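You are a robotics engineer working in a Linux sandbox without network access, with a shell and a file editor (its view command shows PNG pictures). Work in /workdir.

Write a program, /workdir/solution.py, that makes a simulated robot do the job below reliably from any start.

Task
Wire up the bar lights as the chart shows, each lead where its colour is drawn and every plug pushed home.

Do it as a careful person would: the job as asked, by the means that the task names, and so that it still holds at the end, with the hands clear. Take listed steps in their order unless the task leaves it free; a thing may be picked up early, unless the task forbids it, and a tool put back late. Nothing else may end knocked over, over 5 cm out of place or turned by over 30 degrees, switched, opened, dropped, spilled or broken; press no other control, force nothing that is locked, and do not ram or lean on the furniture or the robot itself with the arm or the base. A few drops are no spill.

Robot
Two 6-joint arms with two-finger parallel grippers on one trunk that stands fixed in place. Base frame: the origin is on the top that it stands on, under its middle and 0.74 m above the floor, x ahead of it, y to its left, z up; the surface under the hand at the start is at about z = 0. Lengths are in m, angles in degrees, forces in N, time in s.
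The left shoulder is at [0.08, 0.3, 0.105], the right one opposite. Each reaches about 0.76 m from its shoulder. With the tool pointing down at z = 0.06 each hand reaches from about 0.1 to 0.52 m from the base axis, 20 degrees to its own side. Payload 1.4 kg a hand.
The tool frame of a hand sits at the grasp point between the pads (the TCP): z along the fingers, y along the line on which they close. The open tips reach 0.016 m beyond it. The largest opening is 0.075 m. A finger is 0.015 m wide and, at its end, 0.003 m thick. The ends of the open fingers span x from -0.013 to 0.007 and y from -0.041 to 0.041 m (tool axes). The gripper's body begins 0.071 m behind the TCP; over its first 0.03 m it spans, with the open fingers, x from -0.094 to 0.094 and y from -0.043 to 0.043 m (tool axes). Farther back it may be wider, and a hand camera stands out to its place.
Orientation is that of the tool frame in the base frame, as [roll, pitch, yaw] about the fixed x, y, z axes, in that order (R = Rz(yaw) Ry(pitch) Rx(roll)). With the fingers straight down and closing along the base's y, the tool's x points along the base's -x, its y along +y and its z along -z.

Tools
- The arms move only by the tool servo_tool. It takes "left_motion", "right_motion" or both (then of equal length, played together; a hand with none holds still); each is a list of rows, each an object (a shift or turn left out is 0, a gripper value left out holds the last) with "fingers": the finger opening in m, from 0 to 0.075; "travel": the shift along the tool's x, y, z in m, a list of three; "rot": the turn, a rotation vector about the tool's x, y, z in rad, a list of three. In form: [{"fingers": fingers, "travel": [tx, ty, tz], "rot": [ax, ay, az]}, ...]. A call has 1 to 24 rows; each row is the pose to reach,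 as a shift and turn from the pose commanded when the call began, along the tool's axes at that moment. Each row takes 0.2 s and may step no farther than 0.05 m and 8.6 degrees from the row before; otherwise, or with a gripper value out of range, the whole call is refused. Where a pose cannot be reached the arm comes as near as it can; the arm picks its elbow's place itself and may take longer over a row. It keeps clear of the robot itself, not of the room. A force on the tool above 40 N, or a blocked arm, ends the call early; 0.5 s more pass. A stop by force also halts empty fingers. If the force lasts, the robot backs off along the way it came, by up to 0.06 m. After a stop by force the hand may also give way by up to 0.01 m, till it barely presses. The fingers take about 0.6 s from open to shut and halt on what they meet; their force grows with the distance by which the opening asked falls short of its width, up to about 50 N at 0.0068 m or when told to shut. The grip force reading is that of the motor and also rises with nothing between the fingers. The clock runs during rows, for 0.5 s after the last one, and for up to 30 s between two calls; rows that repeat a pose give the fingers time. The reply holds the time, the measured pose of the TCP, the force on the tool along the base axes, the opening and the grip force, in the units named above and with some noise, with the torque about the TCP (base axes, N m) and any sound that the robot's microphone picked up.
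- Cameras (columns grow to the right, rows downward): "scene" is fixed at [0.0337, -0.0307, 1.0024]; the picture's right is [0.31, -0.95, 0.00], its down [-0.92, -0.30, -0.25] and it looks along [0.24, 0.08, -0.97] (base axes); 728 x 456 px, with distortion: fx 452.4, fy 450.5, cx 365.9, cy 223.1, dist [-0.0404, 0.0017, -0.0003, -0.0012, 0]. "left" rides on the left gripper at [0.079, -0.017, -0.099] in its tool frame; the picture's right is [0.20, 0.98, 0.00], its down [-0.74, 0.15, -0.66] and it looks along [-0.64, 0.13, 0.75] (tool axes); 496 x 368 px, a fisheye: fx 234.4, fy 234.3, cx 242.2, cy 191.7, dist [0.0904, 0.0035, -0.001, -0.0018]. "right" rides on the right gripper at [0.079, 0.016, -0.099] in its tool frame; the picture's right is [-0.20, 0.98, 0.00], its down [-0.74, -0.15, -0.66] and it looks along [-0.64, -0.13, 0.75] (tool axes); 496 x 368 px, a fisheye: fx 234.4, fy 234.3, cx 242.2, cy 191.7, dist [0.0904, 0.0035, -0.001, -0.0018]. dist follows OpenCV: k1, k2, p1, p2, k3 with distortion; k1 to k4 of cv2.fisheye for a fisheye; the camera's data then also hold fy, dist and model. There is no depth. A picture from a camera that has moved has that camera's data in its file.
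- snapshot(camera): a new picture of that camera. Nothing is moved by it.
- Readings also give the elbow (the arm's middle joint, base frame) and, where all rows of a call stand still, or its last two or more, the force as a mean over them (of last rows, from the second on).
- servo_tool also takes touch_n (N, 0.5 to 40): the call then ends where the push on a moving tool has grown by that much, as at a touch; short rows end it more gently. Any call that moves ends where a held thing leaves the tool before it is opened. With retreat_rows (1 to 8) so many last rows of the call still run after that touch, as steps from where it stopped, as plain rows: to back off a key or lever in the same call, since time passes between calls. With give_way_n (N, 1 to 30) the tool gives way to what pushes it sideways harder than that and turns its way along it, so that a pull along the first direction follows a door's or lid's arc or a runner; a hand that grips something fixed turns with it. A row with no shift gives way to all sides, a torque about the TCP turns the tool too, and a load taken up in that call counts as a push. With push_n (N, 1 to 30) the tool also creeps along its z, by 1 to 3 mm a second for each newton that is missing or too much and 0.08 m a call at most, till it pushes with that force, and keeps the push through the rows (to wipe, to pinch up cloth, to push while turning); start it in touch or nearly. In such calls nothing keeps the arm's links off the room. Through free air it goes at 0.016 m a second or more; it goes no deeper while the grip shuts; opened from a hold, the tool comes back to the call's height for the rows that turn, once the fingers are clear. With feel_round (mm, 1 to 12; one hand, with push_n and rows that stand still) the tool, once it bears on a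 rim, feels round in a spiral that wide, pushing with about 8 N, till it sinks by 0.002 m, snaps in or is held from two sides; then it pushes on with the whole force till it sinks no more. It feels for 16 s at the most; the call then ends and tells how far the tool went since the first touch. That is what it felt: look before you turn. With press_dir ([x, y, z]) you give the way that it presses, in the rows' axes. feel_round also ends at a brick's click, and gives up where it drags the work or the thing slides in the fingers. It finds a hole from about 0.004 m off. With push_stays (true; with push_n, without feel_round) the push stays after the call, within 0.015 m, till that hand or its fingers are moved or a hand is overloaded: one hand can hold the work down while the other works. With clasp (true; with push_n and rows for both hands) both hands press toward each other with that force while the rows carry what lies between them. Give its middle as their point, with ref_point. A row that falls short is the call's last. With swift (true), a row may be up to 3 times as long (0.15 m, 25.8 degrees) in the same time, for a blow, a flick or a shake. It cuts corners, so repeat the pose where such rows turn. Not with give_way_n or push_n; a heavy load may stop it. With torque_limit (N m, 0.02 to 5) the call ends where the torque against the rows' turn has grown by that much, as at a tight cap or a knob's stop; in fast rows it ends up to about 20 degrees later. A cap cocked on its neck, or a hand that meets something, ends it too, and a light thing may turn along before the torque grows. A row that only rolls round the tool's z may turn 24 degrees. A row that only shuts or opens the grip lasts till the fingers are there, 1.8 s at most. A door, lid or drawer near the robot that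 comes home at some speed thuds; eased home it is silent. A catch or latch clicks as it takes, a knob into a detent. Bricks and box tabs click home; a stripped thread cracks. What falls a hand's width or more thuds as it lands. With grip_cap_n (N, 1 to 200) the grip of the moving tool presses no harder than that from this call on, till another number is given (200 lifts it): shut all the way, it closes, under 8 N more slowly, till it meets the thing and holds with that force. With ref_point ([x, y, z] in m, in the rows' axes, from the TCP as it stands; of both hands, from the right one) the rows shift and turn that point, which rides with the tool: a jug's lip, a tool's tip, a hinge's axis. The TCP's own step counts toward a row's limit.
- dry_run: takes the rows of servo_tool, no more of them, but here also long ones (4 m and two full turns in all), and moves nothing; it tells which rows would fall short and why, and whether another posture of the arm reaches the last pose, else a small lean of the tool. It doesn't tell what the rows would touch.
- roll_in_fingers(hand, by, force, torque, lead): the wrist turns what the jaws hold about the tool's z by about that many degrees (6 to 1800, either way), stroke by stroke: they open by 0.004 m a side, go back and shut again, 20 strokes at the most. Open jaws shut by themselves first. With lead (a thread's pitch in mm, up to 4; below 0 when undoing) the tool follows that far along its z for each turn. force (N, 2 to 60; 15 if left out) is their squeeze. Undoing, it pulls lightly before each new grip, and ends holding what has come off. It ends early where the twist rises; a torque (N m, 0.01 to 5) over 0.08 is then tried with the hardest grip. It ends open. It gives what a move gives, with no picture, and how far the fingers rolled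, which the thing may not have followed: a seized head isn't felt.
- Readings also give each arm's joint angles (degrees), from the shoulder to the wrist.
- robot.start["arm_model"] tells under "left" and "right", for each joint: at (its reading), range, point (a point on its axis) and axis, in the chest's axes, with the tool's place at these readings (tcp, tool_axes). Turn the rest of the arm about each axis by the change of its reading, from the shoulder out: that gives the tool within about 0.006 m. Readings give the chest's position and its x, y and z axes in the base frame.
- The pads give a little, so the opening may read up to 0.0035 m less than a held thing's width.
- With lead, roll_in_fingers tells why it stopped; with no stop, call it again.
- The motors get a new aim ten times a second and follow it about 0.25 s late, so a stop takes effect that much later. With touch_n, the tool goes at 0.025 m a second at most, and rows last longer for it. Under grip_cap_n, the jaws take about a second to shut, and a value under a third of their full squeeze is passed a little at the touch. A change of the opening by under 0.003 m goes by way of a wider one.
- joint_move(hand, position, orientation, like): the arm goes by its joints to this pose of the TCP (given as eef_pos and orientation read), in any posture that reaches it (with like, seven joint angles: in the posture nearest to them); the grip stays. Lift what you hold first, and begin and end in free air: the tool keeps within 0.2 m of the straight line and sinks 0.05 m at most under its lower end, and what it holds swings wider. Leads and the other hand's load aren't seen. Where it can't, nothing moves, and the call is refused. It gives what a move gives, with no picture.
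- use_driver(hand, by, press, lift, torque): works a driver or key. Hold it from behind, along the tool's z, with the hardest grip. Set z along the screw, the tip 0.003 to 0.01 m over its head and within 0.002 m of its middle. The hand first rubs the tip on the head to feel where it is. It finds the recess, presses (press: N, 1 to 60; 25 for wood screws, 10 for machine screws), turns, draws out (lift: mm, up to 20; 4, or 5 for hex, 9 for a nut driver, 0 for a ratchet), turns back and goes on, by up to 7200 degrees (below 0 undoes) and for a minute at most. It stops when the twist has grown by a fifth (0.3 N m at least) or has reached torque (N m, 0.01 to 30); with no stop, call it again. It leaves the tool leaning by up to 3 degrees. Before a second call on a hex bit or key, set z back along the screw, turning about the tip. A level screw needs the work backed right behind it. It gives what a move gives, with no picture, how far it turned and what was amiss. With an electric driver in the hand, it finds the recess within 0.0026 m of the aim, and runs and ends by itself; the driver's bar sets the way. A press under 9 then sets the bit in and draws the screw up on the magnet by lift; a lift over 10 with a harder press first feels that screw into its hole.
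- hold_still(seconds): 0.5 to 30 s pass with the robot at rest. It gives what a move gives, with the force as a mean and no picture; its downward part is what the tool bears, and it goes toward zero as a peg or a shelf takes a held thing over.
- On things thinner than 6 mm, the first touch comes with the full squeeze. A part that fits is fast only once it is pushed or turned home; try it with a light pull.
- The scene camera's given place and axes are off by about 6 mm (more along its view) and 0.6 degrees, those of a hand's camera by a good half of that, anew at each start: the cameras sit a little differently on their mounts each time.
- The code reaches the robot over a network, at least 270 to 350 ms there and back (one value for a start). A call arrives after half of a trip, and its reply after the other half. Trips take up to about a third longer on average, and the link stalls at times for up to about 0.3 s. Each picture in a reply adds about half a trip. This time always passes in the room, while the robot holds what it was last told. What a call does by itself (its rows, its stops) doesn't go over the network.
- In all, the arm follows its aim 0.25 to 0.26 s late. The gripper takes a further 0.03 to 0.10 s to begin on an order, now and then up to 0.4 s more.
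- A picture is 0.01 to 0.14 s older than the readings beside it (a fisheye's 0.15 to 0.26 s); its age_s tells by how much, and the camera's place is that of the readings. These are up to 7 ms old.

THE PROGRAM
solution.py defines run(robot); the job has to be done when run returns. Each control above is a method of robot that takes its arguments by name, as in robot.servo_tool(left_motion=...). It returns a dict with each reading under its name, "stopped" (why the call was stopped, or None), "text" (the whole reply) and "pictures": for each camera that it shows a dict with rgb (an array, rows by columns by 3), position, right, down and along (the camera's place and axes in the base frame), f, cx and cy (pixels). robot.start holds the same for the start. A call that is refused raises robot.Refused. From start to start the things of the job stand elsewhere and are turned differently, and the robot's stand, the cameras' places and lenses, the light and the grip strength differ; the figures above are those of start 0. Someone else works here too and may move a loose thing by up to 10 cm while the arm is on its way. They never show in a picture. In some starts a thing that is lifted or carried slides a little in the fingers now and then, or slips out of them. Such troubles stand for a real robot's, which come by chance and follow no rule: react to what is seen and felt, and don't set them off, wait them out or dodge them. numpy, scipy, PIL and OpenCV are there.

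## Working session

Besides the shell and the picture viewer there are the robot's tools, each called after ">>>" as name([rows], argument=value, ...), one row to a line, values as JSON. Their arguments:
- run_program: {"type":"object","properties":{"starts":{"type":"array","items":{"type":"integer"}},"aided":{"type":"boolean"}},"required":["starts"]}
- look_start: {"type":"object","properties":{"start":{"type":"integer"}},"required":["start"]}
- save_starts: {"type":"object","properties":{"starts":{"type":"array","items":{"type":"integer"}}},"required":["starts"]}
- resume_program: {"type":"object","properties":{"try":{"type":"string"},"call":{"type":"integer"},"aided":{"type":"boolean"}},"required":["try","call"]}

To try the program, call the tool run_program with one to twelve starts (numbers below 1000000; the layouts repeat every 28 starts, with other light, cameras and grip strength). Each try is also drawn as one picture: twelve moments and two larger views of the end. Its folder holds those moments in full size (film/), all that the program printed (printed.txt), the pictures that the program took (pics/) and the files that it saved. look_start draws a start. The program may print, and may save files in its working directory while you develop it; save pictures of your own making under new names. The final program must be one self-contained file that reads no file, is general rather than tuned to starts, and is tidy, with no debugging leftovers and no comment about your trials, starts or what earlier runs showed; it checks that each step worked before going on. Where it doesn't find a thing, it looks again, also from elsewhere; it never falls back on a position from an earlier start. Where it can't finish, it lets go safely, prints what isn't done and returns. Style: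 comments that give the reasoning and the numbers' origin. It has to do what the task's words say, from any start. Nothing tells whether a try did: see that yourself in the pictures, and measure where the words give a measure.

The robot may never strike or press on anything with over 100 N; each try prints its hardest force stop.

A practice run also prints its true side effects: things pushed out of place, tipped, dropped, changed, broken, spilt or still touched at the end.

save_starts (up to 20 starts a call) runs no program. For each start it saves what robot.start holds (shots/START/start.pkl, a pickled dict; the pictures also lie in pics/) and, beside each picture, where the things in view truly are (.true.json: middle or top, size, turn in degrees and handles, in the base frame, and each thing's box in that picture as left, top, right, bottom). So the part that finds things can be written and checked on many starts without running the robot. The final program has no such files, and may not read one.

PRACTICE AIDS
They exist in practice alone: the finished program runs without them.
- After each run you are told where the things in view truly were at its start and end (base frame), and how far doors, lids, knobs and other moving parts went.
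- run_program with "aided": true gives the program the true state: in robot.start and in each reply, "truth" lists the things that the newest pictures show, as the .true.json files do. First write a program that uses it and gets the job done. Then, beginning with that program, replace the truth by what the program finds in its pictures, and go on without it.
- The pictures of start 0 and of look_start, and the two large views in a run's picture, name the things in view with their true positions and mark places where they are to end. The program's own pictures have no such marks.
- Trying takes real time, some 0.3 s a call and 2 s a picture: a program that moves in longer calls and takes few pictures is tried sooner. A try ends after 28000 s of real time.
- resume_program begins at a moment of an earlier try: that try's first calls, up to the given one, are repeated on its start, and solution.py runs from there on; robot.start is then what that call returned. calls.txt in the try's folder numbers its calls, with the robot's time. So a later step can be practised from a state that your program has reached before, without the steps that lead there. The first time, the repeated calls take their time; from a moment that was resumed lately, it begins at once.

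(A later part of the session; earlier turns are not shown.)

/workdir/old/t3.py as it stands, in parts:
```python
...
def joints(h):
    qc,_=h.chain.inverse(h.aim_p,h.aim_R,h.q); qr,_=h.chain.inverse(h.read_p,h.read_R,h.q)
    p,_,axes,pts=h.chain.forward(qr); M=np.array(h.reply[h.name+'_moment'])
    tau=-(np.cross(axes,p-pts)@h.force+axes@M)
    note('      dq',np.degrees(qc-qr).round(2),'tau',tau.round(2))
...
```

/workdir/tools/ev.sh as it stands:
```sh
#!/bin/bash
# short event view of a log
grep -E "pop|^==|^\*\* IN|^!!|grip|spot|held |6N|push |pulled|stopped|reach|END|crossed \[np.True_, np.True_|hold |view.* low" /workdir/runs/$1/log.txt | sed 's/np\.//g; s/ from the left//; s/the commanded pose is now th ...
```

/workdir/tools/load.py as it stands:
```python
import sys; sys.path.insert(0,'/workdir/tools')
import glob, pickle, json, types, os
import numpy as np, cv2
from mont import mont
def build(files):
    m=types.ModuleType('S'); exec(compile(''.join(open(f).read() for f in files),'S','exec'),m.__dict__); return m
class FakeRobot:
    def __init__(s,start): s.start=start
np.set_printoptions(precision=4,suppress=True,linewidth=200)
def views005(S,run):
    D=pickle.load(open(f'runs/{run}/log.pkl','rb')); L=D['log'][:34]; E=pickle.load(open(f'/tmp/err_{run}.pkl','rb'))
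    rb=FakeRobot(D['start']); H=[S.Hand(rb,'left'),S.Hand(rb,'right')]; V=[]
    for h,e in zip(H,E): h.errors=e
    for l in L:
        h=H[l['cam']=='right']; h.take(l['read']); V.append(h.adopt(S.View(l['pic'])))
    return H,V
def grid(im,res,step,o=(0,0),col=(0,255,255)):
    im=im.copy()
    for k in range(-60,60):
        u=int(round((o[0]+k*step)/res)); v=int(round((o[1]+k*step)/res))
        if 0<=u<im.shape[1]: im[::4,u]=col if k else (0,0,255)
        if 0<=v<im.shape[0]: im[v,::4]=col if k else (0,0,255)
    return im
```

```bash
cd /workdir; rm -rf runs/*/pics; for s in 129 128; do echo "=== $s"; tools/ev.sh 021_start$s 190 | grep -v "push 17.*True\|6N\|held True" ; done | cut -c1-190 | head -230
```

```text
=== 129
== socket 6 (yellow) try 0 plug [0.368 0.146 0.006] -90.83 aside
 grip left [-0.005, 35.0, 0.0, 0.0, 0.03] 1.0 trace 16 cov [] dip 0 v20 | hold [-0.132 0. -0.043] 34.804 table 2.615 gap 11.3
 spot [0.33 0.08 0.006] -90.0 -91.28 0.21
== socket 3 (red) try 0 plug [ 0.392 -0.086 0.006] 68.21 
 grip right [-0.005, 35.0, 0.0, 0.0, 0.03] 0.0 trace 14 cov [] dip 0 v26 | hold [ 0.274 0. -0.16 ] 35.311 table 1.202 gap 11.6
** IN socket 3 (red) True
== socket 1 (red) try 0 plug [ 0.348 -0.064 0.006] 67.076 
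 grip left [-0.005, 35.0, 0.0, -18.0, 0.03] 0.4 trace 36 cov [] dip 0 v33 | hold [-0.41 0. -0.091] 35.357 table 2.971 gap 11.4
** IN socket 1 (red) True
== socket 8 (blue) try 0 plug [ 0.267 -0.164 0.006] 143.361 
 grip right [-0.005, 35.0, 0.0, -18.0, 0.021] 0.55 trace 19 cov [] dip 0 v39 | hold [ 0.34 0. -0.04] 34.971 table 3.866 gap 11.6
** IN socket 8 (blue) True
== socket 5 (blue) try 0 plug [ 0.236 -0.169 0.006] 138.614 
 grip right [-0.005, 35.0, 0.0, -18.0, 0.03] 0.4 trace 18 cov [] dip 0 v46 | hold [-0.103 0. -0.125] 35.395 table 3.451 gap 11.4
** IN socket 5 (blue) True
== socket 2 (green) try 0 plug [0.257 0.183 0.006] -118.581 
 grip left [-0.005, 35.0, 0.0, 0.0, 0.03] 0.0 trace 14 cov [] dip 0 v52 | hold [-0.531 0. -0.069] 34.945 table 4.283 gap 11.4
 crossed [True_, True_] 0.01
 push 17 [12.4 -2.4 11.1] [-6.4 0.4 0.2] False [ 0.3 3. -0.4]
 pulled [33.1 -5.6 29.3] [-5.4 2.2 -1.7]
** IN socket 2 (green) True
== socket 4 (green) try 0 plug [0.213 0.202 0.006] -121.89 
 grip left [-0.005, 35.0, 0.0, 18.0, 0.03] 0.4 trace 15 cov [] dip 0 v59 | hold [-1.332 0. -0.111] 35.338 table 5.393 gap 11.7
 crossed [True_, True_] 0.04
** IN socket 4 (green) True
== socket 6 (yellow) try 1 plug [0.335 0.083 0.006] -95.929 
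 grip left [-0.09, 20.0, 0.0, 0.0, 0.03] 2.66 trace 46 cov [-8, -24, -174] dip 0 v59 | hold [79.7 0. 24.3] 19.899 table 2.665 gap 1.2
 crossed [True_, True_] 0.04
 grip left [-0.008, 35.0, 0.0, 0.0, 0.021] 1.36 trace 15 cov [] dip 0 v71 | hold [ 3.9 0. -0. ] 34.92 table 3.437 gap 11.7
 spot [ 0.29 -0.02 0.006] -105.0 -105.923 0.33
** IN socket 6 (yellow) True
== socket 7 (yellow) try 0 plug [ 0.35 -0.014 0.006] 168.567 
 grip left [-0.005, 35.0, 12.0, -18.0, 0.03] 10.04 trace 2 cov [-10, -38, -44] dip 9 v80 | hold [-0.8 0. -2.1] 39.238 table 2.405 gap 11.2
 crossed [True_, True_] 0.04
 ** call 300 533.1 ["left hand out of reach, approached as far as the arm can: row 2 (row 2: the arm can't take that pose from this posture; short by 0.006 m and 0.0 degrees)"]
 ** call 301 534.4 ['left hand out of reach, approached as far as the arm can: row 2 (row 2: the arm is stretched; short by 0.012 m and 2.0 degrees)']
 ** call 302 537.2 ['heard: pop']
 ** call 303 539.9 ['stopped: stopped in row 9 (left hand): the arm was blocked; ']
 push 17 [-11.7 57.9 -40. ] [-2.3 2.6 1.6] False [-4.3 -5.5 0.7]
!! SETBACK a plug was pulled out of its socket
 ** call 304 542.1 ['stopped: stopped in row 3 (left hand): the force on the tool passed its limit at 40 N (the readings are from after the stop); ']
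 ** call 305 544.1 ['stopped: stopped in row 1 (left hand): the arm was blocked (hand on something outside); ']
 ** call 306 548.4 ['stopped: stopped in row 1 (left hand): the force on the tool passed its limit at 40 N (the readings are from after the stop); ']
 ** call 309 565.8 ['stopped: stopped in row 1 (left hand): the force on the tool passed its limit at 40 N (the readings are from after the stop); ']
 ** call 311 577.4 ['stopped: stopped in row 1 (left hand): the force on the tool passed its limit at 40 N (the readings are from after the stop); ']
!! SETBACK the arm was stopped on its way
 ** call 312 582.8 ['stopped: stopped in row 1 (left hand): the force on the tool passed its limit at 40 N (the readings are from after the stop); ']
 ** call 313 588.2 ['stopped: stopped in row 1 (left hand): the force on the tool passed its limit at 40 N (the readings are from after the stop); ']
== socket 7 (yellow) try 1 plug [ 0.405 -0.217 0.006] -8.236 
 ** call 316 612.0 ['stopped: stopped in row 1 (left hand): the force on the tool passed its limit at 40 N (the readings are from after the stop); ']
 ** call 318 626.0 ['stopped: stopped in row 1 (left hand): the force on the tool passed its limit at 40 N (the readings are from after the stop); ']
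!! SETBACK the arm was stopped on its way
 ** call 319 631.9 ['stopped: stopped in row 1 (left hand): the arm was blocked (hand on something outside); ']
 ** call 320 637.3 ['stopped: stopped in row 1 (left hand): the arm was blocked (hand on something outside); ']
== search yellow [ 0.405 -0.217 0.006]
 ** call 323 658.7 ['stopped: stopped in row 1 (left hand): the force on the tool passed its limit at 40 N (the readings are from after the stop); ']
 ** call 325 670.5 ['stopped: stopped in row 1 (left hand): the force on the tool passed its limit at 40 N (the readings are from after the stop); ']
!! SETBACK the arm was stopped on its way
 ** call 326 676.0 ['stopped: stopped in row 1 (left hand): the force on the tool passed its limit at 40 N (the readings are from after the stop); ']
 ** call 327 681.4 ['stopped: stopped in row 1 (left hand): the force on the tool passed its limit at 40 N (the readings are from after the stop); ']
== socket 7 (yellow) try 3 plug [ 0.409 -0.222 0.006] -22.282 
 ** call 330 710.0 ['stopped: stopped in row 1 (left hand): the force on the tool passed its limit at 40 N (the readings are from after the stop); ']
 ** call 332 721.9 ['stopped: stopped in row 1 (left hand): the force on the tool passed its limit at 40 N (the readings are from after the stop); ']
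!! SETBACK the arm was stopped on its way
 ** call 333 725.2 ['stopped: stopped in row 1 (left hand): the arm was blocked (hand on something outside); ']
 ** call 334 729.0 ['stopped: stopped in row 1 (left hand): the force on the tool passed its limit at 40 N (the readings are from after the stop); ']
== socket 7 (yellow) try 4 plug [ 0.426 -0.108 0.006] -134.264 
 ** call 337 792.3 ['stopped: stopped in row 1 (left hand): the arm was blocked (hand on something outside); ']
 ** call 339 798.3 ['stopped: stopped in row 1 (left hand): the arm was blocked (hand on something outside); ']
!! SETBACK the arm was stopped on its way
 ** call 341 801.4 ['stopped: stopped in row 2 (left hand): the force on the tool passed its limit at 40 N (the readings are from after the stop); ']
== socket 7 (yellow) try 5 plug [ 0.383 -0.199 0.006] -159.818 
 ** call 344 808.1 ['stopped: stopped in row 9 (left hand): the force on the tool passed its limit at 40 N (the readings are from after the stop); ']
 grip right [-0.005, 35.0, 0.0, 0.0, 0.03] 0.02 trace 46 cov [-96, -102, -108, -114, -156, -162, -168, -174, -180, -186, -192] dip 0 v93 | hold [ 0.967 0. -0.055] 34.913 table 0.487 gap 11.5
** IN socket 7 (yellow) True
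== inspect
== socket 6 (yellow) try 3 plug [ 0.371 -0.195 0.006] 169.828 
 grip right [-0.054, 20.0, 0.0, 0.0, 0.03] 1.82 trace 46 cov [8] dip 0 v93 | hold [45.7 0. 15.4] 19.71 table 2.021 gap 2.0
 grip right [-0.005, 35.0, 0.0, 0.0, 0.03] 0.0 trace 11 cov [-68] dip 0 v112 | hold [ 0.698 0. -0.061] 34.907 table 2.501 gap 11.4
 spot [ 0.31 -0.16 0.006] -30.0 -49.852 0.3
** IN socket 6 (yellow) True
== inspect
END real 1320.59 cpu 102.837 MB 604
=== 128
== socket 6 (yellow) try 0 plug [0.381 0.142 0.006] -84.913 
 grip left [-0.005, 35.0, 0.0, 0.0, 0.03] 0.0 trace 16 cov [] dip 0 v20 | hold [ 0.576 0. -0.064] 34.913 table -0.153 gap 11.3
** IN socket 6 (yellow) True
== socket 7 (yellow) try 0 plug [0.335 0.133 0.006] -84.773 
 grip left [-0.005, 35.0, 0.0, 0.0, 0.03] 0.0 trace 16 cov [] dip 0 v26 | hold [ 0.653 0. -0.067] 34.932 table -0.311 gap 11.5
** IN socket 7 (yellow) True
== socket 3 (red) try 0 plug [0.402 0.033 0.006] 76.047 
 grip right [-0.005, 35.0, 0.0, 0.0, 0.03] 0.02 trace 14 cov [] dip 0 v32 | hold [ 0.767 0. -0.055] 35.036 table -1.383 gap 11.5
** IN socket 3 (red) True
== socket 1 (red) try 0 plug [0.37 0.044 0.006] 69.927 
 grip right [0.002, 20.0, 0.0, 0.0, 0.021] 4.43 trace 18 cov [-76] dip 0 v39 | hold [-12.1 0. 1. ] 21.34 table 0.423 gap 11.6
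 grip left [-0.005, 35.0, 0.0, -18.0, 0.03] 0.4 trace 15 cov [] dip 0 v45 | hold [0.023 0. 0.018] 34.676 table 1.219 gap 11.5
 spot [0.31 0.14 0.006] 45.0 50.905 0.27
** IN socket 1 (red) True
== socket 2 (green) try 0 plug [0.333 0.032 0.006] -102.023 
 grip left [-0.038, 20.0, 0.0, 0.0, 0.03] 2.27 trace 43 cov [-152] dip 0 v45 | hold [31.1 0. 11.4] 19.797 table 0.042 gap 2.0
 crossed [True_, True_] 0.05
 grip left [-0.005, 35.0, 0.0, 0.0, 0.03] 0.0 trace 14 cov [] dip 0 v57 | hold [ 1.29 0. -0.048] 34.911 table 0.285 gap 11.2
 spot [0.33 0.12 0.006] -90.0 -85.912 0.19
 crossed [True_, True_] 0.04
** IN socket 2 (green) True
== socket 4 (green) try 0 plug [0.246 0.163 0.006] -115.045 
 grip left [-0.005, 35.0, 0.0, 0.0, 0.03] 0.0 trace 15 cov [] dip 0 v63 | hold [-0.097 0. 0.044] 34.705 table 1.908 gap 11.5
** IN socket 4 (green) True
== socket 8 (blue) try 0 plug [0.222 0.082 0.006] 170.196 
 grip right [-0.005, 35.0, 0.0, -18.0, 0.021] 1.39 trace 18 cov [] dip 0 v69 | hold [-0.949 0. -0.033] 34.856 table 1.668 gap 11.3
** IN socket 8 (blue) True
== socket 5 (blue) try 0 plug [0.241 0.109 0.006] 167.725 
 grip right [0.002, 20.0, 0.0, 180.0, 0.03] 3.79 trace 41 cov [-150, -156, -200] dip 0 v79 | hold [-4.1 0. 1.8] -160.306 table 1.07 gap 11.9
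 grip left [-0.07, 20.0, 0.0, 180.0, 0.03] 2.5 trace 30 cov [0, -148] dip 0 v79 | hold [-73.2 0. -16.3] -159.625 table -0.104 gap 1.9
 grip right [0.008, 20.0, 0.0, 0.0, 0.03] 1.18 trace 1 cov [] dip 0 v92 | hold [-22.2 0. 1.6] 24.258 table 1.8 gap 11.6
 spot [0.33 0.08 0.006] 105.0 134.013 0.4
 ** call 315 545.0 ['right hand out of reach, approached as far as the arm can: row 2 (row 2: joint 4 at its end (1 is at the shoulder); short by 0.014 m and 0.0 degrees)']
 spot [ 0.29 -0.02 0.006] 90.0 88.719 0.22
== socket 5 (blue) try 3 plug [0.294 0.001 0.006] 118.814 
 grip right [-0.005, 35.0, 0.0, 0.0, 0.03] 0.13 trace 33 cov [] dip 0 v98 | hold [ 1.319 0. -0.011] 34.912 table 0.414 gap 11.2
 crossed [True_, True_] 0.04
 push 17 [ 5.8 -6.5 1.7] [4. 4.4 2.3] False [0.751 1.332 0.618]
 push 22 [ 5.2 -5.5 -0.4] [2.5 4.8 1.1] False [0.919 1.035 0.529]
 push 17 [ 5.3 -5.9 3.2] [1.3 3.3 0.7] False [0.161 1.444 0.729]
 push 22 [ 5.4 -6.4 3.5] [1.5 2.7 1.1] False [0.916 0.84 0.631]
 push 26 [ 6.4 -6. 3.9] [1.7 3.9 0.8] False [0.666 1.135 0.668]
 pulled [28.8 -2.9 17.7] [-1.7 -3. 0.1]
 push 17 [ 7. -4.6 -1.1] [-5.5 -4.4 -1.2] False [0.292 1.253 0.546]
 push 17 [ 6.8 -3.9 2.4] [5.3 5.7 1.4] False [0.203 1.148 0.408]
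 pulled [31. -1.2 10.5] [1.1 0.4 0.4]
 grip right [-0.07, 20.0, 0.0, 180.0, 0.03] 4.89 trace 46 cov [2, -4, -10, -16, -90, -96, -102, -108, -122, -128, -134, -146, -152, -158, -164] dip 0 v98 | hold [-74.8 0. -17.1] -159.992 tab
 spot [ 0.33 -0.08 0.006] 120.0 119.167 0.23
 crossed [True_, True_] 0.06
!! snagged yellow
 spot [ 0.33 -0.18 0.006] -45.0 -59.821 0.38
!! SETBACK the plug isn't where it was
== socket 5 (blue) try 6 plug [0.283 0. 0.006] -51.789 
!! SETBACK the plug isn't where it was
== socket 5 (blue) try 7 plug [0.291 0.059 0.006] 101.056 
 grip left [-0.008, 35.0, 0.0, 0.0, 0.03] 1.47 trace 3 cov [] dip 0 v122 | hold [3.1 0. 1. ] 34.65 table 0.871 gap 11.0
 crossed [True_, True_] 0.04
** IN socket 5 (blue) True
== inspect
END real 1292.874 cpu 106.379 MB 698
```

View /workdir/runs/021_start129/film.png

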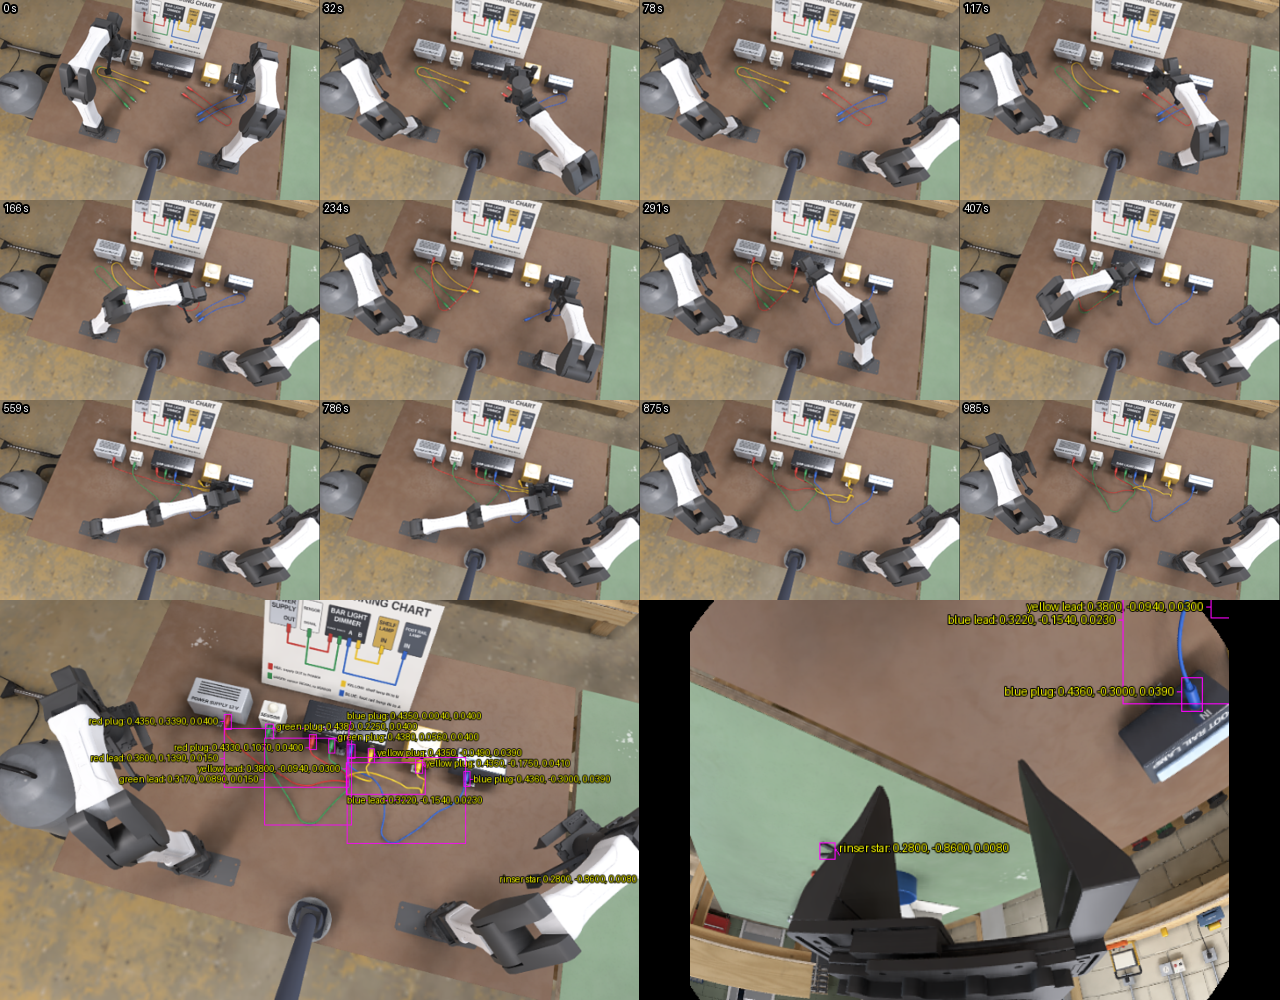

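```bash
cd /workdir; grep -n "call 300 " -B32 -A34 runs/021_start129/log.txt | cut -c1-200 | grep -v loose; cat > /tmp/t5.py <<'EOF'
import pickle,numpy as np
np.set_printoptions(precision=3,suppress=True,linewidth=200)
f=open('/workdir/runs/021_start129/joints.pkl','rb')
while True:
    try: d=pickle.load(f)
    except EOFError: break
    if 286<d['call']<346: print(d['call'],d['t'],d['hand'][0],len(d['rows']),'aim',d['rows'][-1][0],'read',d['read'][0],np.degrees(d['q']).round(),d['force'],bool(d['stopped']))
EOF
python3 /tmp/t5.py
```

```text
397-  [view 77 l look c=282] [321.  -15.9 111.4]
399-  grip left [-0.005, 35.0, 0.0, -18.0, 0.03] 5.2 trace 2 cov [-10, -38, -44] dip 0
400-  [view 78 l look c=284] [362.2 -33.2  72.9]
402-   closer 0.84 16.0 [-1.7 -0.9] [ 1.7 -7.5] 0.5
403-  grip left [-0.005, 35.0, 12.0, -18.0, 0.03] 10.04 trace 2 cov [-10, -38, -44] dip 9
404-  [view 79 l look c=286] [360.  -41.9  84.8]
406-   closer 0.78 0.0 [-1.332 -1.005] [-0.086 -0.   ] 0.4
407-  low     t=514.4 c=287 p=[362.4 -41.6  43.4] lag=[ 0.6  2.9 -3.3] F=[ 0.8 -1.5  2.5] gap=0.0295
408-  [view 80 l low c=288] [362.4 -41.5  43.8]
409-   closer 0.89 0.0 [-1.429 -0.67 ] [-1.273  0.   ] 0.733
410-  down    t=517.2 c=289 p=[362.3 -34.7  22.1] lag=[ -4.6   6.2 -11. ] F=[ 1.3 -5.4  3.6] gap=0.0294
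411-   tip [367.3 -32.6   5.8] off [ 1.29  -0.153  0.941]
412-  shut    t=520.0 c=291 p=[361.7 -33.8  20.6] lag=[ -3.9   5.6 -11. ] F=[-1.7  0.5  3. ] gap=0.0112
413-   hold [-0.8  0.  -2.1] 39.238 table 2.405 gap 11.2
414-   crossed [np.True_, np.True_] 0.04
415-  lifted  t=522.5 c=292 p=[321.6 -40.9  78. ] lag=[-3.5 -5.6  4.9] F=[-1.1  4.8 -3.2] gap=0.0112
416-  [view 81 l look c=293] [321.7 -40.9  77.9]
418-   snag 0 0 40
419-  [view 82 l look c=295] [ 383.6 -112.3   66.9]
421-   rim 0.9 0.87277806
422-   rim 0.7 0.7991316
423-   ring [ 0.  -1.9  1. ]
424-   held True [ 1.  -0.  -1.9] 39.181
425-    near 0.016 [ 16.1 -34.9  16.7]
426-    near 0.011 [ 13.  -30.2  13.7]
427-    near 0.006 [  7.7 -21.9  10.1]
428-    near 0.003 [  9.  -24.   21.6]
429:      ** call 300 533.1 ["left hand out of reach, approached as far as the arm can: row 2 (row 2: the arm can't take that pose from this posture; short by 0.006 m and 0.0 degrees)"]
430-    near 0.001 [  3.9 -16.    3. ]
431-      ** call 301 534.4 ['left hand out of reach, approached as far as the arm can: row 2 (row 2: the arm is stretched; short by 0.012 m and 2.0 degrees)']
432-    near -0.004 [ 1.7 -9.1 -4.5]
433-      ** call 302 537.2 ['heard: pop']
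434-    6N [-21.2  57.8 -49. ] [-4.5  2.9  7.9] False
435-      ** call 303 539.9 ['stopped: stopped in row 9 (left hand): the arm was blocked; the commanded pose is now the measured one']
436-    push 17 [-11.7  57.9 -40. ] [-2.3  2.6  1.6] False [-4.3 -5.5  0.7]
437-!! SETBACK a plug was pulled out of its socket
438-      ** call 304 542.1 ['stopped: stopped in row 3 (left hand): the force on the tool passed its limit at 40 N (the readings are from after the stop); the commanded pose is now the measured one']
439-      ** call 305 544.1 ['stopped: stopped in row 1 (left hand): the arm was blocked (hand on something outside); the commanded pose is now the measured one']
440-      ** call 306 548.4 ['stopped: stopped in row 1 (left hand): the force on the tool passed its limit at 40 N (the readings are from after the stop); the commanded pose is now the measured one']
441-  [view 83 l look c=307] [ 412.  -213.4   12.5]
443-      ** resync left
444-      ** call 309 565.8 ['stopped: stopped in row 1 (left hand): the force on the tool passed its limit at 40 N (the readings are from after the stop); the commanded pose is now the measured one']
445-      ** resync left
446-      ** call 311 577.4 ['stopped: stopped in row 1 (left hand): the force on the tool passed its limit at 40 N (the readings are from after the stop); the commanded pose is now the measured one']
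447-!! SETBACK the arm was stopped on its way
448-      ** call 312 582.8 ['stopped: stopped in row 1 (left hand): the force on the tool passed its limit at 40 N (the readings are from after the stop); the commanded pose is now the measured one']
449-      ** call 313 588.2 ['stopped: stopped in row 1 (left hand): the force on the tool passed its limit at 40 N (the readings are from after the stop); the commanded pose is now the measured one']
450-  [view 84 l look c=314] [ 411.2 -213.4   12.7]
452-== socket 7 from the left (yellow) try 1 plug [ 0.405 -0.217  0.006] -8.236 
453-  grip right [-0.054, 20.0, 0.0, 0.0, 0.03] 1.92 trace 36 cov [8, 2, -4, -10, -16, -22, -28, -34, -40, -46] dip 0
454-      ** resync left
455-      ** call 316 612.0 ['stopped: stopped in row 1 (left hand): the force on the tool passed its limit at 40 N (the readings are from after the stop); the commanded pose is now the measured one']
456-      ** resync left
457-      ** call 318 626.0 ['stopped: stopped in row 1 (left hand): the force on the tool passed its limit at 40 N (the readings are from after the stop); the commanded pose is now the measured one']
458-!! SETBACK the arm was stopped on its way
459-      ** call 319 631.9 ['stopped: stopped in row 1 (left hand): the arm was blocked (hand on something outside); the commanded pose is now the measured one']
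460-      ** call 320 637.3 ['stopped: stopped in row 1 (left hand): the arm was blocked (hand on something outside); the commanded pose is now the measured one']
461-  [view 85 l look c=321] [ 412.  -227.7   18.8]
463-== search yellow [ 0.405 -0.217  0.006]
287 514.4 l 4 aim [ 0.376 -0.019  0.031] read [ 0.376 -0.022  0.034] [ 54.  34.  83.  45. 119.  29.] [ 0.8 -1.5  2.5] False
289 517.2 l 6 aim [ 0.371 -0.01   0.001] read [ 0.376 -0.016  0.012] [ 53.  34.  88.  39. 119.  27.] [ 1.3 -5.4  3.6] False
290 518.8 l 1 aim [ 0.371 -0.009 -0.   ] read [ 0.375 -0.015  0.011] [ 53.  34.  89.  39. 119.  27.] [ 0.5 -1.1  4.2] False
291 520.0 l 1 aim [ 0.371 -0.009 -0.   ] read [ 0.375 -0.015  0.011] [ 53.  34.  89.  39. 119.  27.] [-1.7  0.5  3. ] False
292 522.5 l 8 aim [ 0.333 -0.025  0.075] read [ 0.337 -0.02   0.07 ] [ 59.  29.  83.  54. 123.  33.] [-1.1  4.8 -3.2] False
294 525.4 l 5 aim [ 0.405 -0.114  0.065] read [ 0.396 -0.093  0.052] [ 53.  37.  76.  40. 111.  52.] [-2.7  5.4 -0.4] False
296 528.2 l 5 aim [ 0.41  -0.155  0.035] read [ 0.408 -0.121  0.022] [ 54.  47.  65.  42. 114.  54.] [-3.1  7.7  0.1] False
297 529.3 l 1 aim [ 0.415 -0.155  0.036] read [ 0.411 -0.126  0.025] [ 54.  48.  63.  42. 114.  54.] [-3.9  7.3 -0.2] False
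298 530.8 l 3 aim [ 0.421 -0.181  0.049] read [ 0.416 -0.134  0.032] [ 54.  56.  44.  57. 115.  54.] [-5.3 11.   0.5] False
299 531.8 l 1 aim [ 0.425 -0.191  0.054] read [ 0.415 -0.132  0.023] [ 55.  64.  31.  66. 116.  54.] [-3.   8.4 -1.1] False
300 533.1 l 2 aim [ 0.429 -0.201  0.061] read [ 0.419 -0.139  0.04 ] [ 55.  69.  18.  73. 116.  54.] [-5.6  9.2  2.4] False
301 534.4 l 7 aim [ 0.435 -0.208  0.062] read [ 0.422 -0.146  0.047] [ 55.  68.  18.  72. 115.  54.] [-4.  10.5  1. ] False
302 537.2 l 9 aim [ 0.469 -0.186  0.072] read [ 0.446 -0.211  0.08 ] [ 56.  72.  11.  58. 113.  55.] [-4.5  2.9  7.9] False
303 539.9 l 11 aim [ 0.425 -0.196  0.076] read [ 0.446 -0.212  0.071] [ 56.  70.  15.  56. 114.  55.] [-2.3  2.6  1.6] True
304 542.1 l 16 aim [ 0.331 -0.211  0.002] read [ 0.428 -0.188  0.002] [ 58.  71.  26.  55. 122.  55.] [-90.8 155.7 -15.7] True
305 544.1 l 1 aim [ 0.428 -0.188  0.002] read [ 0.43  -0.194  0.001] [ 61.  75.  21.  54. 134.  54.] [-31.6  59.1   4. ] True
306 548.4 l 4 aim [ 0.429 -0.184  0.07 ] read [ 0.428 -0.195  0.001] [ 62.  75.  21.  54. 134.  54.] [-30.1  58.6   6. ] True
309 565.8 l 14 aim [0.43  0.315 0.107] read [ 0.429 -0.195  0.001] [ 62.  75.  22.  54. 134.  54.] [-31.5  63.8   3.1] True
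311 577.4 l 14 aim [0.43  0.315 0.107] read [ 0.429 -0.195  0.001] [ 62.  75.  22.  54. 134.  54.] [-34.   66.2   4.7] True
312 582.8 l 1 aim [ 0.429 -0.195  0.001] read [ 0.429 -0.195  0.001] [ 62.  75.  22.  54. 134.  54.] [-33.3  65.9   3. ] True
313 588.2 l 4 aim [ 0.428 -0.185  0.07 ] read [ 0.429 -0.195  0.001] [ 62.  75.  22.  54. 134.  54.] [-33.7  66.6   3.8] True
316 612.0 l 21 aim [0.244 0.451 0.156] read [ 0.431 -0.205  0.003] [ 62.  76.  21.  52. 135.  55.] [-28.4  46.2   7.9] True
318 626.0 l 21 aim [0.244 0.451 0.156] read [ 0.431 -0.208  0.005] [ 63.  75.  22.  51. 136.  60.] [-23.3  49.6   1.3] True
319 631.9 l 1 aim [ 0.431 -0.208  0.005] read [ 0.43  -0.212  0.01 ] [ 63.  76.  20.  52. 138.  64.] [-20.  39.   7.] True
320 637.3 l 4 aim [ 0.427 -0.193  0.067] read [ 0.43  -0.209  0.005] [ 63.  76.  20.  52. 138.  64.] [-32.9  65.5   4.5] True
323 658.7 l 21 aim [0.244 0.451 0.156] read [ 0.43  -0.21   0.006] [ 63.  76.  20.  52. 138.  64.] [-25.9  53.8   6.1] True
325 670.5 l 21 aim [0.244 0.451 0.156] read [ 0.43  -0.21   0.006] [ 63.  76.  20.  52. 138.  64.] [-25.9  52.8   5.8] True
326 676.0 l 1 aim [ 0.43  -0.21   0.006] read [ 0.43  -0.21   0.006] [ 63.  76.  20.  52. 138.  64.] [-25.3  52.7   4.7] True
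327 681.4 l 4 aim [ 0.426 -0.19   0.068] read [ 0.43  -0.21   0.006] [ 63.  76.  20.  52. 138.  64.] [-25.2  52.3   5.9] True
330 710.0 l 21 aim [0.244 0.451 0.156] read [ 0.43  -0.209  0.006] [ 63.  76.  20.  52. 138.  64.] [-27.4  52.7   5.7] True
332 721.9 l 21 aim [0.244 0.451 0.156] read [ 0.433 -0.215  0.007] [ 63.  76.  21.  50. 139.  66.] [-23.1  44.5   2.3] True
333 725.2 l 1 aim [ 0.433 -0.215  0.007] read [ 0.432 -0.217  0.008] [ 63.  77.  20.  50. 139.  66.] [-18.9  37.9   5.7] True
334 729.0 l 4 aim [ 0.427 -0.196  0.066] read [ 0.431 -0.216  0.007] [ 63.  77.  20.  50. 140.  66.] [-24.4  50.5   4.9] True
337 792.3 l 10 aim [ 0.402 -0.051  0.101] read [ 0.432 -0.225  0.012] [ 64.  77.  20.  48. 142.  67.] [-19.6  40.6   6.7] True
339 798.3 l 10 aim [ 0.402 -0.051  0.101] read [ 0.431 -0.225  0.012] [ 64.  77.  20.  48. 142.  67.] [-17.1  35.8   5.4] True
340 799.3 l 1 aim [ 0.431 -0.225  0.012] read [ 0.432 -0.225  0.012] [ 64.  78.  19.  48. 142.  67.] [-14.5  29.9   5.8] False
341 801.4 l 3 aim [ 0.428 -0.204  0.065] read [ 0.43  -0.221  0.003] [ 64.  79.  18.  50. 142.  68.] [-12.9  25.4   4.5] True
344 808.1 l 22 aim [0.244 0.451 0.156] read [ 0.448 -0.118  0.007] [ 48.  64.  34.  62. 104.  56.] [-3.1  6.9 -0.7] True
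```

```bash
cd /workdir; python3 tools/L.py 021_start129 f 62 63 66 71 73 74 76 77 80 81 82 108; ls runs/021_start129/film
```

```text
00_0s.png
01_32s.png
02_78s.png
03_117s.png
04_166s.png
05_234s.png
06_291s.png
07_407s.png
08_559s.png
09_786s.png
10_875s.png
11_985s.png
```

View /workdir/v/a.png

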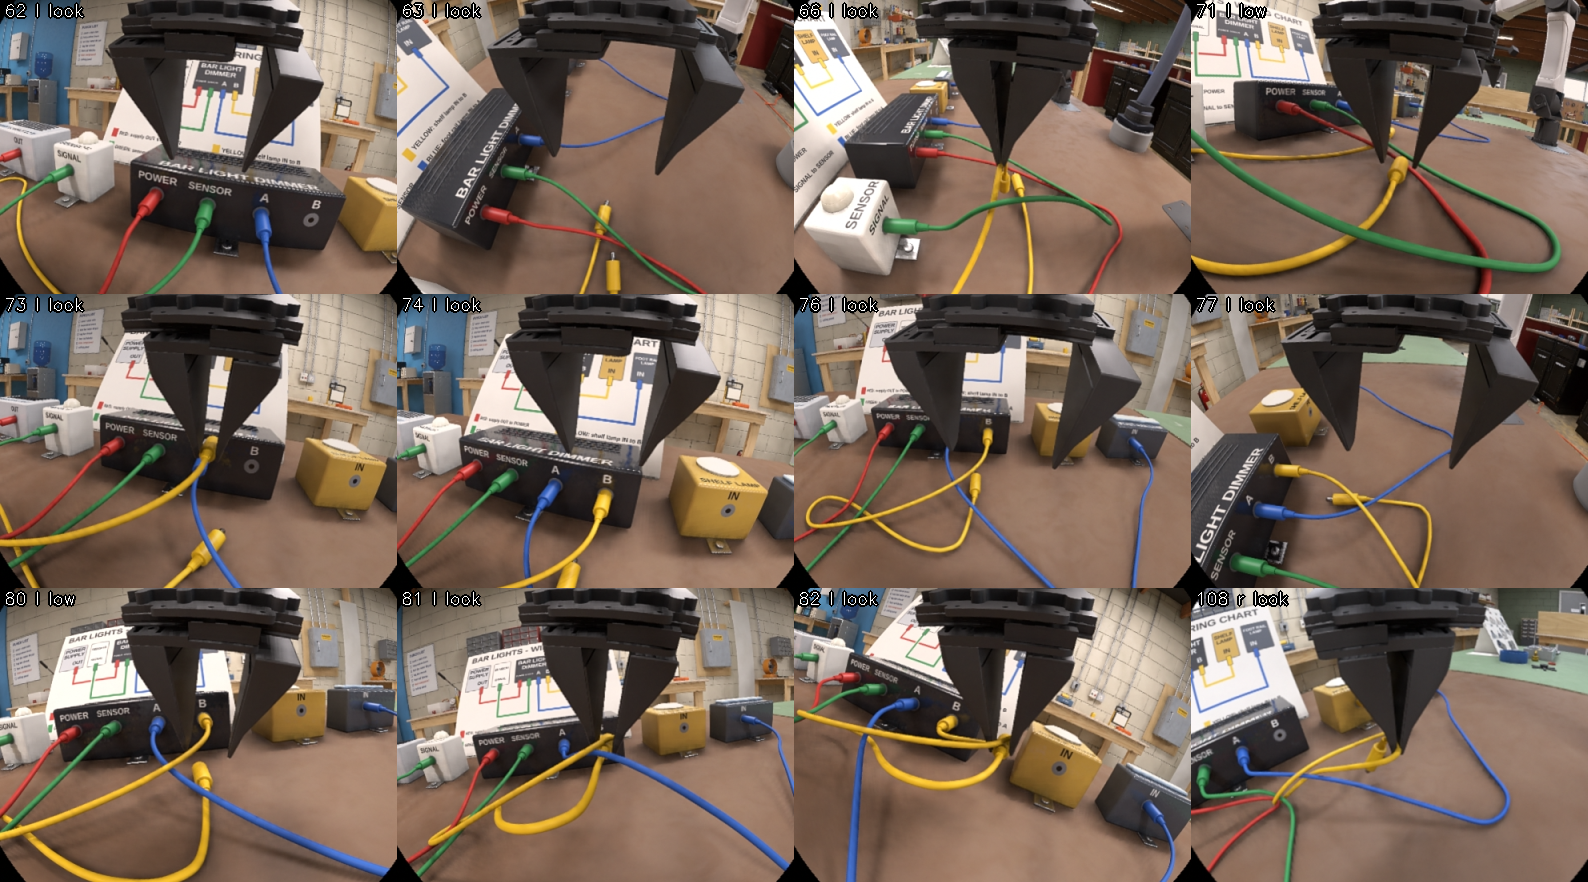

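```bash
cd /workdir; cat > /tmp/t6.py <<'EOF'
import pickle,numpy as np,glob,re
np.set_printoptions(precision=1,suppress=True,linewidth=200)
out=[]
for run in sorted(glob.glob('/workdir/runs/01[79]_*')+glob.glob('/workdir/runs/02*')):
    try: f=open(run+'/joints.pkl','rb')
    except: continue
    while True:
        try: d=pickle.load(f)
        except Exception: break
        if d['held'] and not d['stopped'] and d['rows'][-1][0][2]>0.055 and len(d['rows'])>2:
            lag=(d['rows'][-1][0]-d['read'][0])*1000
            out.append((np.linalg.norm(lag),run[-12:],d['call'],d['hand'][0],len(d['rows']),lag,d['read'][0]*1000,d['force']))
a=np.array([o[0] for o in out]); print(len(a),np.percentile(a,[50,90,95,98,99]))
for o in sorted(out,key=lambda o:-o[0])[:40]: print(round(o[0],1),*o[1:])
EOF
python3 /tmp/t6.py; grep -h "near 0.016" runs/01[79]*/log.txt runs/02*/log.txt | tr -d '[]' | awk '{d=sqrt($4*$4+$5*$5); print d}' | sort -n | awk '{a[NR]=$1} END{print NR,a[int(NR/2)],a[int(NR*.9)],a[int(NR*.95)]; for(i=NR-14;i<=NR;i++) printf "%.1f ",a[i]}'
```

```text
1067 [ 3.7 45.  49.7 51.3 52. ]
65.3 021_start129 301 l 7 [ 12.9 -62.2  15.2] [ 421.8 -145.6   46.6] [-4.  10.5  1. ]
58.8 021_start128 315 r 5 [ 2.2 -0.7 58.7] [328.4  73.4  19.8] [ 1.9  1.6 -0.5]
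57.8 021_start129 187 l 5 [52.3 -2.9 24.3] [414.6 231.1  32.9] [-14.2   1.1   0.1]
57.7 021_start129 189 l 5 [52.2 -4.  24.3] [414.7 232.2  33. ] [-16.2   2.5  -0.2]
57.3 021_start130 368 r 6 [49.6  0.7 28.7] [ 419.1 -303.1   55.9] [-11.4  -0.1  -0.7]
56.5 021_start129 201 l 6 [52.2 -3.1 21.2] [415.7 231.3  36.2] [-16.6   1.9   4.6]
52.9 020_start113 264 r 5 [42.2  0.8 31.9] [ 415.5 -276.2   49. ] [-13.5  -0.6  -0.7]
52.9 021_start130 370 r 6 [46.3 -1.2 25.5] [ 422.4 -301.2   59.1] [-11.9  -0.1   1.5]
52.7 021_start128 251 r 5 [45.9 -3.3 25.6] [ 421.4 -299.6   53.8] [-10.3  -0.8   0.6]
52.2 s/017_start8 308 r 5 [41.  -2.9 32.1] [ 424.  -299.    55.7] [-13.    0.4  -2.3]
52.1 021_start127 349 r 5 [42.3  5.2 29.9] [ 412.  -176.9   46.3] [-8.9  0.8  1.6]
52.0 020_start115 384 l 5 [36.9  4.1 36.4] [416.2 325.2  76.1] [-2.7  1.   1. ]
51.6 /019_start12 218 r 5 [44.9 -0.5 25.3] [ 417.  -301.1   44.5] [-10.9   1.    2.3]
51.5 021_start129 132 r 5 [44.5  0.  26. ] [ 417.4 -301.2   46.3] [-13.3  -0.4  -0.4]
51.5 /019_start12 220 r 5 [44.8 -0.7 25.4] [ 417.1 -300.9   44.4] [-12.1   0.    1.4]
51.5 s/019_start6 280 r 5 [43.2 -2.2 28.1] [ 419.9 -301.    53.9] [-5.3 -0.2  3.3]
51.5 021_start127 347 r 5 [42.1  5.1 29.2] [ 412.2 -176.8   47. ] [-1.9  2.2  1.6]
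51.5 021_start127 374 r 5 [42.9 -1.2 28.4] [ 417.8 -301.8   52.3] [-12.4   0.5  -0.6]
51.4 s/017_start5 189 r 5 [39.3 -6.  32.6] [ 417.3 -353.1   64.3] [-8.   1.2 -0.4]
51.4 020_start122 196 l 5 [40.5  1.8 31.5] [418.2 289.7  53.1] [-12.7   0.1  -1.2]
51.4 020_start121 295 r 5 [44.2 -1.3 26.1] [ 415.7 -300.8   46.8] [-13.2  -0.9   0.7]
51.3 s/017_start7 367 r 5 [42.1  2.5 29.2] [ 422.5 -249.1   54.1] [-5.5 -0.3  4.2]
51.3 020_start121 297 r 5 [44.1 -0.8 26.1] [ 415.8 -301.3   46.8] [-5.3 -0.2  4.3]
51.3 /017_start22 174 l 5 [39.1  4.8 32.8] [418.4 340.6  55.1] [-12.1  -1.6  -1.7]
51.2 021_start129 134 r 5 [44.1 -0.4 26. ] [ 417.8 -300.8   46.3] [-12.5  -1.1   2.4]
51.1 s/017_start5 163 l 5 [39.2 -0.9 32.8] [417.7 290.5  60.9] [-13.4   0.6   1. ]
51.0 /017_start10 160 l 5 [40.6  0.8 30.9] [416.4 289.1  52.7] [-8.  -0.1  1.6]
51.0 s/017_start7 326 l 5 [43.  -8.4 26.2] [410.9 104.7  51.2] [-5.6 -0.4  1.4]
50.9 020_start119 334 r 5 [41.5  1.9 29.4] [ 416.4 -249.6   52.2] [-7.   0.3  0.7]
50.8 021_start128 157 l 5 [38.7  3.1 32.8] [413.1 342.5  59.6] [-5.1 -1.4  2.1]
50.8 s/019_start4 158 l 5 [40.6  3.8 30.3] [417.1 339.5  46.8] [-12.8  -1.2  -1.4]
50.7 /019_start19 86 l 5 [42.8  4.  26.9] [418.5 336.8  37.1] [-12.1  -0.8   0.5]
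50.6 /019_start11 308 l 5 [38.8 -0.5 32.5] [419.2 274.9  59.3] [-5.8  0.5  0.5]
50.6 /019_start12 174 l 5 [38.4  4.7 32.5] [414.3 340.2  50.4] [-7.9 -0.9  2.2]
50.6 021_start126 121 l 5 [40.9 -3.5 29.5] [417.4 240.9  55.9] [-11.9   2.2  -1.9]
50.5 /019_start10 183 l 5 [40.1  2.4 30.7] [418.9 288.5  53.7] [-1.5  1.5  2.1]
50.5 021_start129 105 l 5 [44.9  3.3 22.9] [420.5 336.7  33.4] [-13.2  -0.2  -1.8]
50.5 021_start129 107 l 5 [44.7  3.  23.3] [420.7 337.   33. ] [-13.4  -0.4   2.2]
50.4 021_start126 327 r 5 [42.5  1.3 27.1] [ 418.5 -276.4   50.5] [-12.2  -0.6   1. ]
50.4 s/017_start8 253 l 5 [41.3 -5.  28.5] [416.8 224.3  58.7] [-11.8   0.7   0.1]
209 2.12132 3.84838 4.33244
4.2 4.2 4.3 4.3 4.4 4.6 4.6 4.7 4.7 4.7 5.8 8.2 10.6 38.7 41.6 
```

```bash
cd /workdir; grep -n "push 17 \[ 5.8" -B22 -A40 runs/021_start128/log.txt | cut -c1-150 | grep -v loose; cat tools/tr.py
```

```text
480-   tip [299.1  -8.8   0.2] off [ 1.195 -1.029 -0.645]
481-  shut    t=566.8 c=332 p=[299.9 -12.8  17.1] lag=[-1.  -4.  -5.5] F=[0.9 0.6 1.8] gap=0.0112
482-   hold [ 1.319  0.    -0.011] 34.912 table 0.414 gap 11.2
483-   crossed [np.True_, np.True_] 0.04
484-  lifted  t=569.2 c=333 p=[318.2 -48.   78.3] lag=[ 0.5 -0.2  1.8] F=[-1.9 -0.5 -2.2] gap=0.0112
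485-  [view 99 r look c=334] [316.3 -46.3  79.4]
487-   snag 0 5 0
488-  [view 100 r look c=336] [386.3 -35.8  81.9]
490-   rim 0.7 0.82062006
491-   rim 0.6 0.7809
492-   ring [ 0.    -0.327  0.464]
493-   held True [ 2.7 -0.   0.3] 34.974
494-    near 0.016 [18.6  1.3  0.3]
495-    near 0.011 [14.1  0.3  0.8]
496-    near 0.006 [ 6.4 -0.7 -1.5]
497-    near 0.003 [ 3.  -1.7 -0.7]
498-    near 0.001 [ 1.8 -0.8 -0.4]
499-    near -0.004 [-1.9 -2.6  0.6]
500-    near -0.008 [-4.8 -4.1  1. ]
501-    6N [-7.  -3.5  1. ] [-9.3  0.   1.3] False
502:    push 17 [ 5.8 -6.5  1.7] [4.  4.4 2.3] False [0.751 1.332 0.618]
503-    push 22 [ 5.2 -5.5 -0.4] [2.5 4.8 1.1] False [0.919 1.035 0.529]
504-    circled [-5.4 -5.   3.5] [-1.5  2.3 -0.3]
505-    6N [-6.9 -4.2  3. ] [-8.4  0.4 -0.8] False
506-    push 17 [ 5.3 -5.9  3.2] [1.3 3.3 0.7] False [0.161 1.444 0.729]
507-    push 22 [ 5.4 -6.4  3.5] [1.5 2.7 1.1] False [0.916 0.84  0.631]
508-    push 26 [ 6.4 -6.   3.9] [1.7 3.9 0.8] False [0.666 1.135 0.668]
509-    pulled [28.8 -2.9 17.7] [-1.7 -3.   0.1]
510-  [view 101 r look c=355] [387.6 -31.4  78.7]
512-   rim 0.8 0.69587064
513-   rim -5.1 0.73663914
514-   ring [ 0.  -2.1  1. ]
515-   held True [ 0.652  0.    -1.054] 23.912
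516-    near 0.016 [16.  -0.2  0.5]
517-    near 0.011 [11.9  0.3 -0.5]
518-    near 0.006 [ 5.4 -0.7  0.2]
519-    near 0.003 [ 4.1 -1.9 -0.4]
520-    near 0.001 [ 2.4 -2.5  0.3]
521-    near -0.004 [ 0.6 -2.8  0.3]
522-    6N [-5.7 -3.3 -1.8] [-9.7  0.5  0.4] False
523-    push 17 [ 7.  -4.6 -1.1] [-5.5 -4.4 -1.2] False [0.292 1.253 0.546]
524-    circled [-3.2 -2.8  2.4] [0.3 2.5 1. ]
525-    6N [-5.6 -1.9  1.8] [-6.7  1.5 -0.4] False
526-    push 17 [ 6.8 -3.9  2.4] [5.3 5.7 1.4] False [0.203 1.148 0.408]
527-    pulled [31.  -1.2 10.5] [1.1 0.4 0.4]
528-  spot [ 0.31  -0.08   0.006] 120.0 119.167 0.23
529-  [view 102 r look c=370] [323.7 -75.8  81.7]
531-  spot [ 0.33  -0.08   0.006] 120.0 119.167 0.23
532-  laid    t=645.3 c=372 p=[341.1 -80.6  25. ] lag=[ -4.6 -10.   -6.1] F=[0.2 1.7 0.8] gap=0.0112
533-  [view 103 r look c=375] [334.1 -88.5  77.1]
535-  grip left [-0.005, 35.0, 0.0, 0.0, 0.021] 4.7 trace 4 cov [-46, -52, -58, -80] dip 0
536-  [view 104 l look c=378] [329.  -47.2 116.9]
538-  grip right [-0.038, 20.0, 0.0, 0.0, 0.021] 4.9 trace 40 cov [-80, -86, -92, -98, -104, -186, -192, -198] dip 0
539-  [view 105 l look c=380] [273.1 -38.1 111.1]
541-  grip right [-0.005, 35.0, 0.0, -18.0, 0.021] 4.36 trace 40 cov [-78, -84, -92, -98, -104, -184, -190] dip 0
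542-  [view 106 r look c=383] [333.8 -48.6 115.4]
import sys; sys.path.insert(0,'/workdir/tools')
from L import *
# truth track of plugs of a colour through a run
last={}
for d in records(sys.argv[1]):
    if not d['truth']: continue
    out=[]
    for n,c in d['truth']:
        if sys.argv[2] in n:
            c=np.array(c)*1000
            if n not in last or np.linalg.norm(last[n]-c)>1.0:
                out.append(f"{n}={c.round(1).tolist()}"); last[n]=c
    if out: print(d['i'],d['tag'],d['call'],*out)
```

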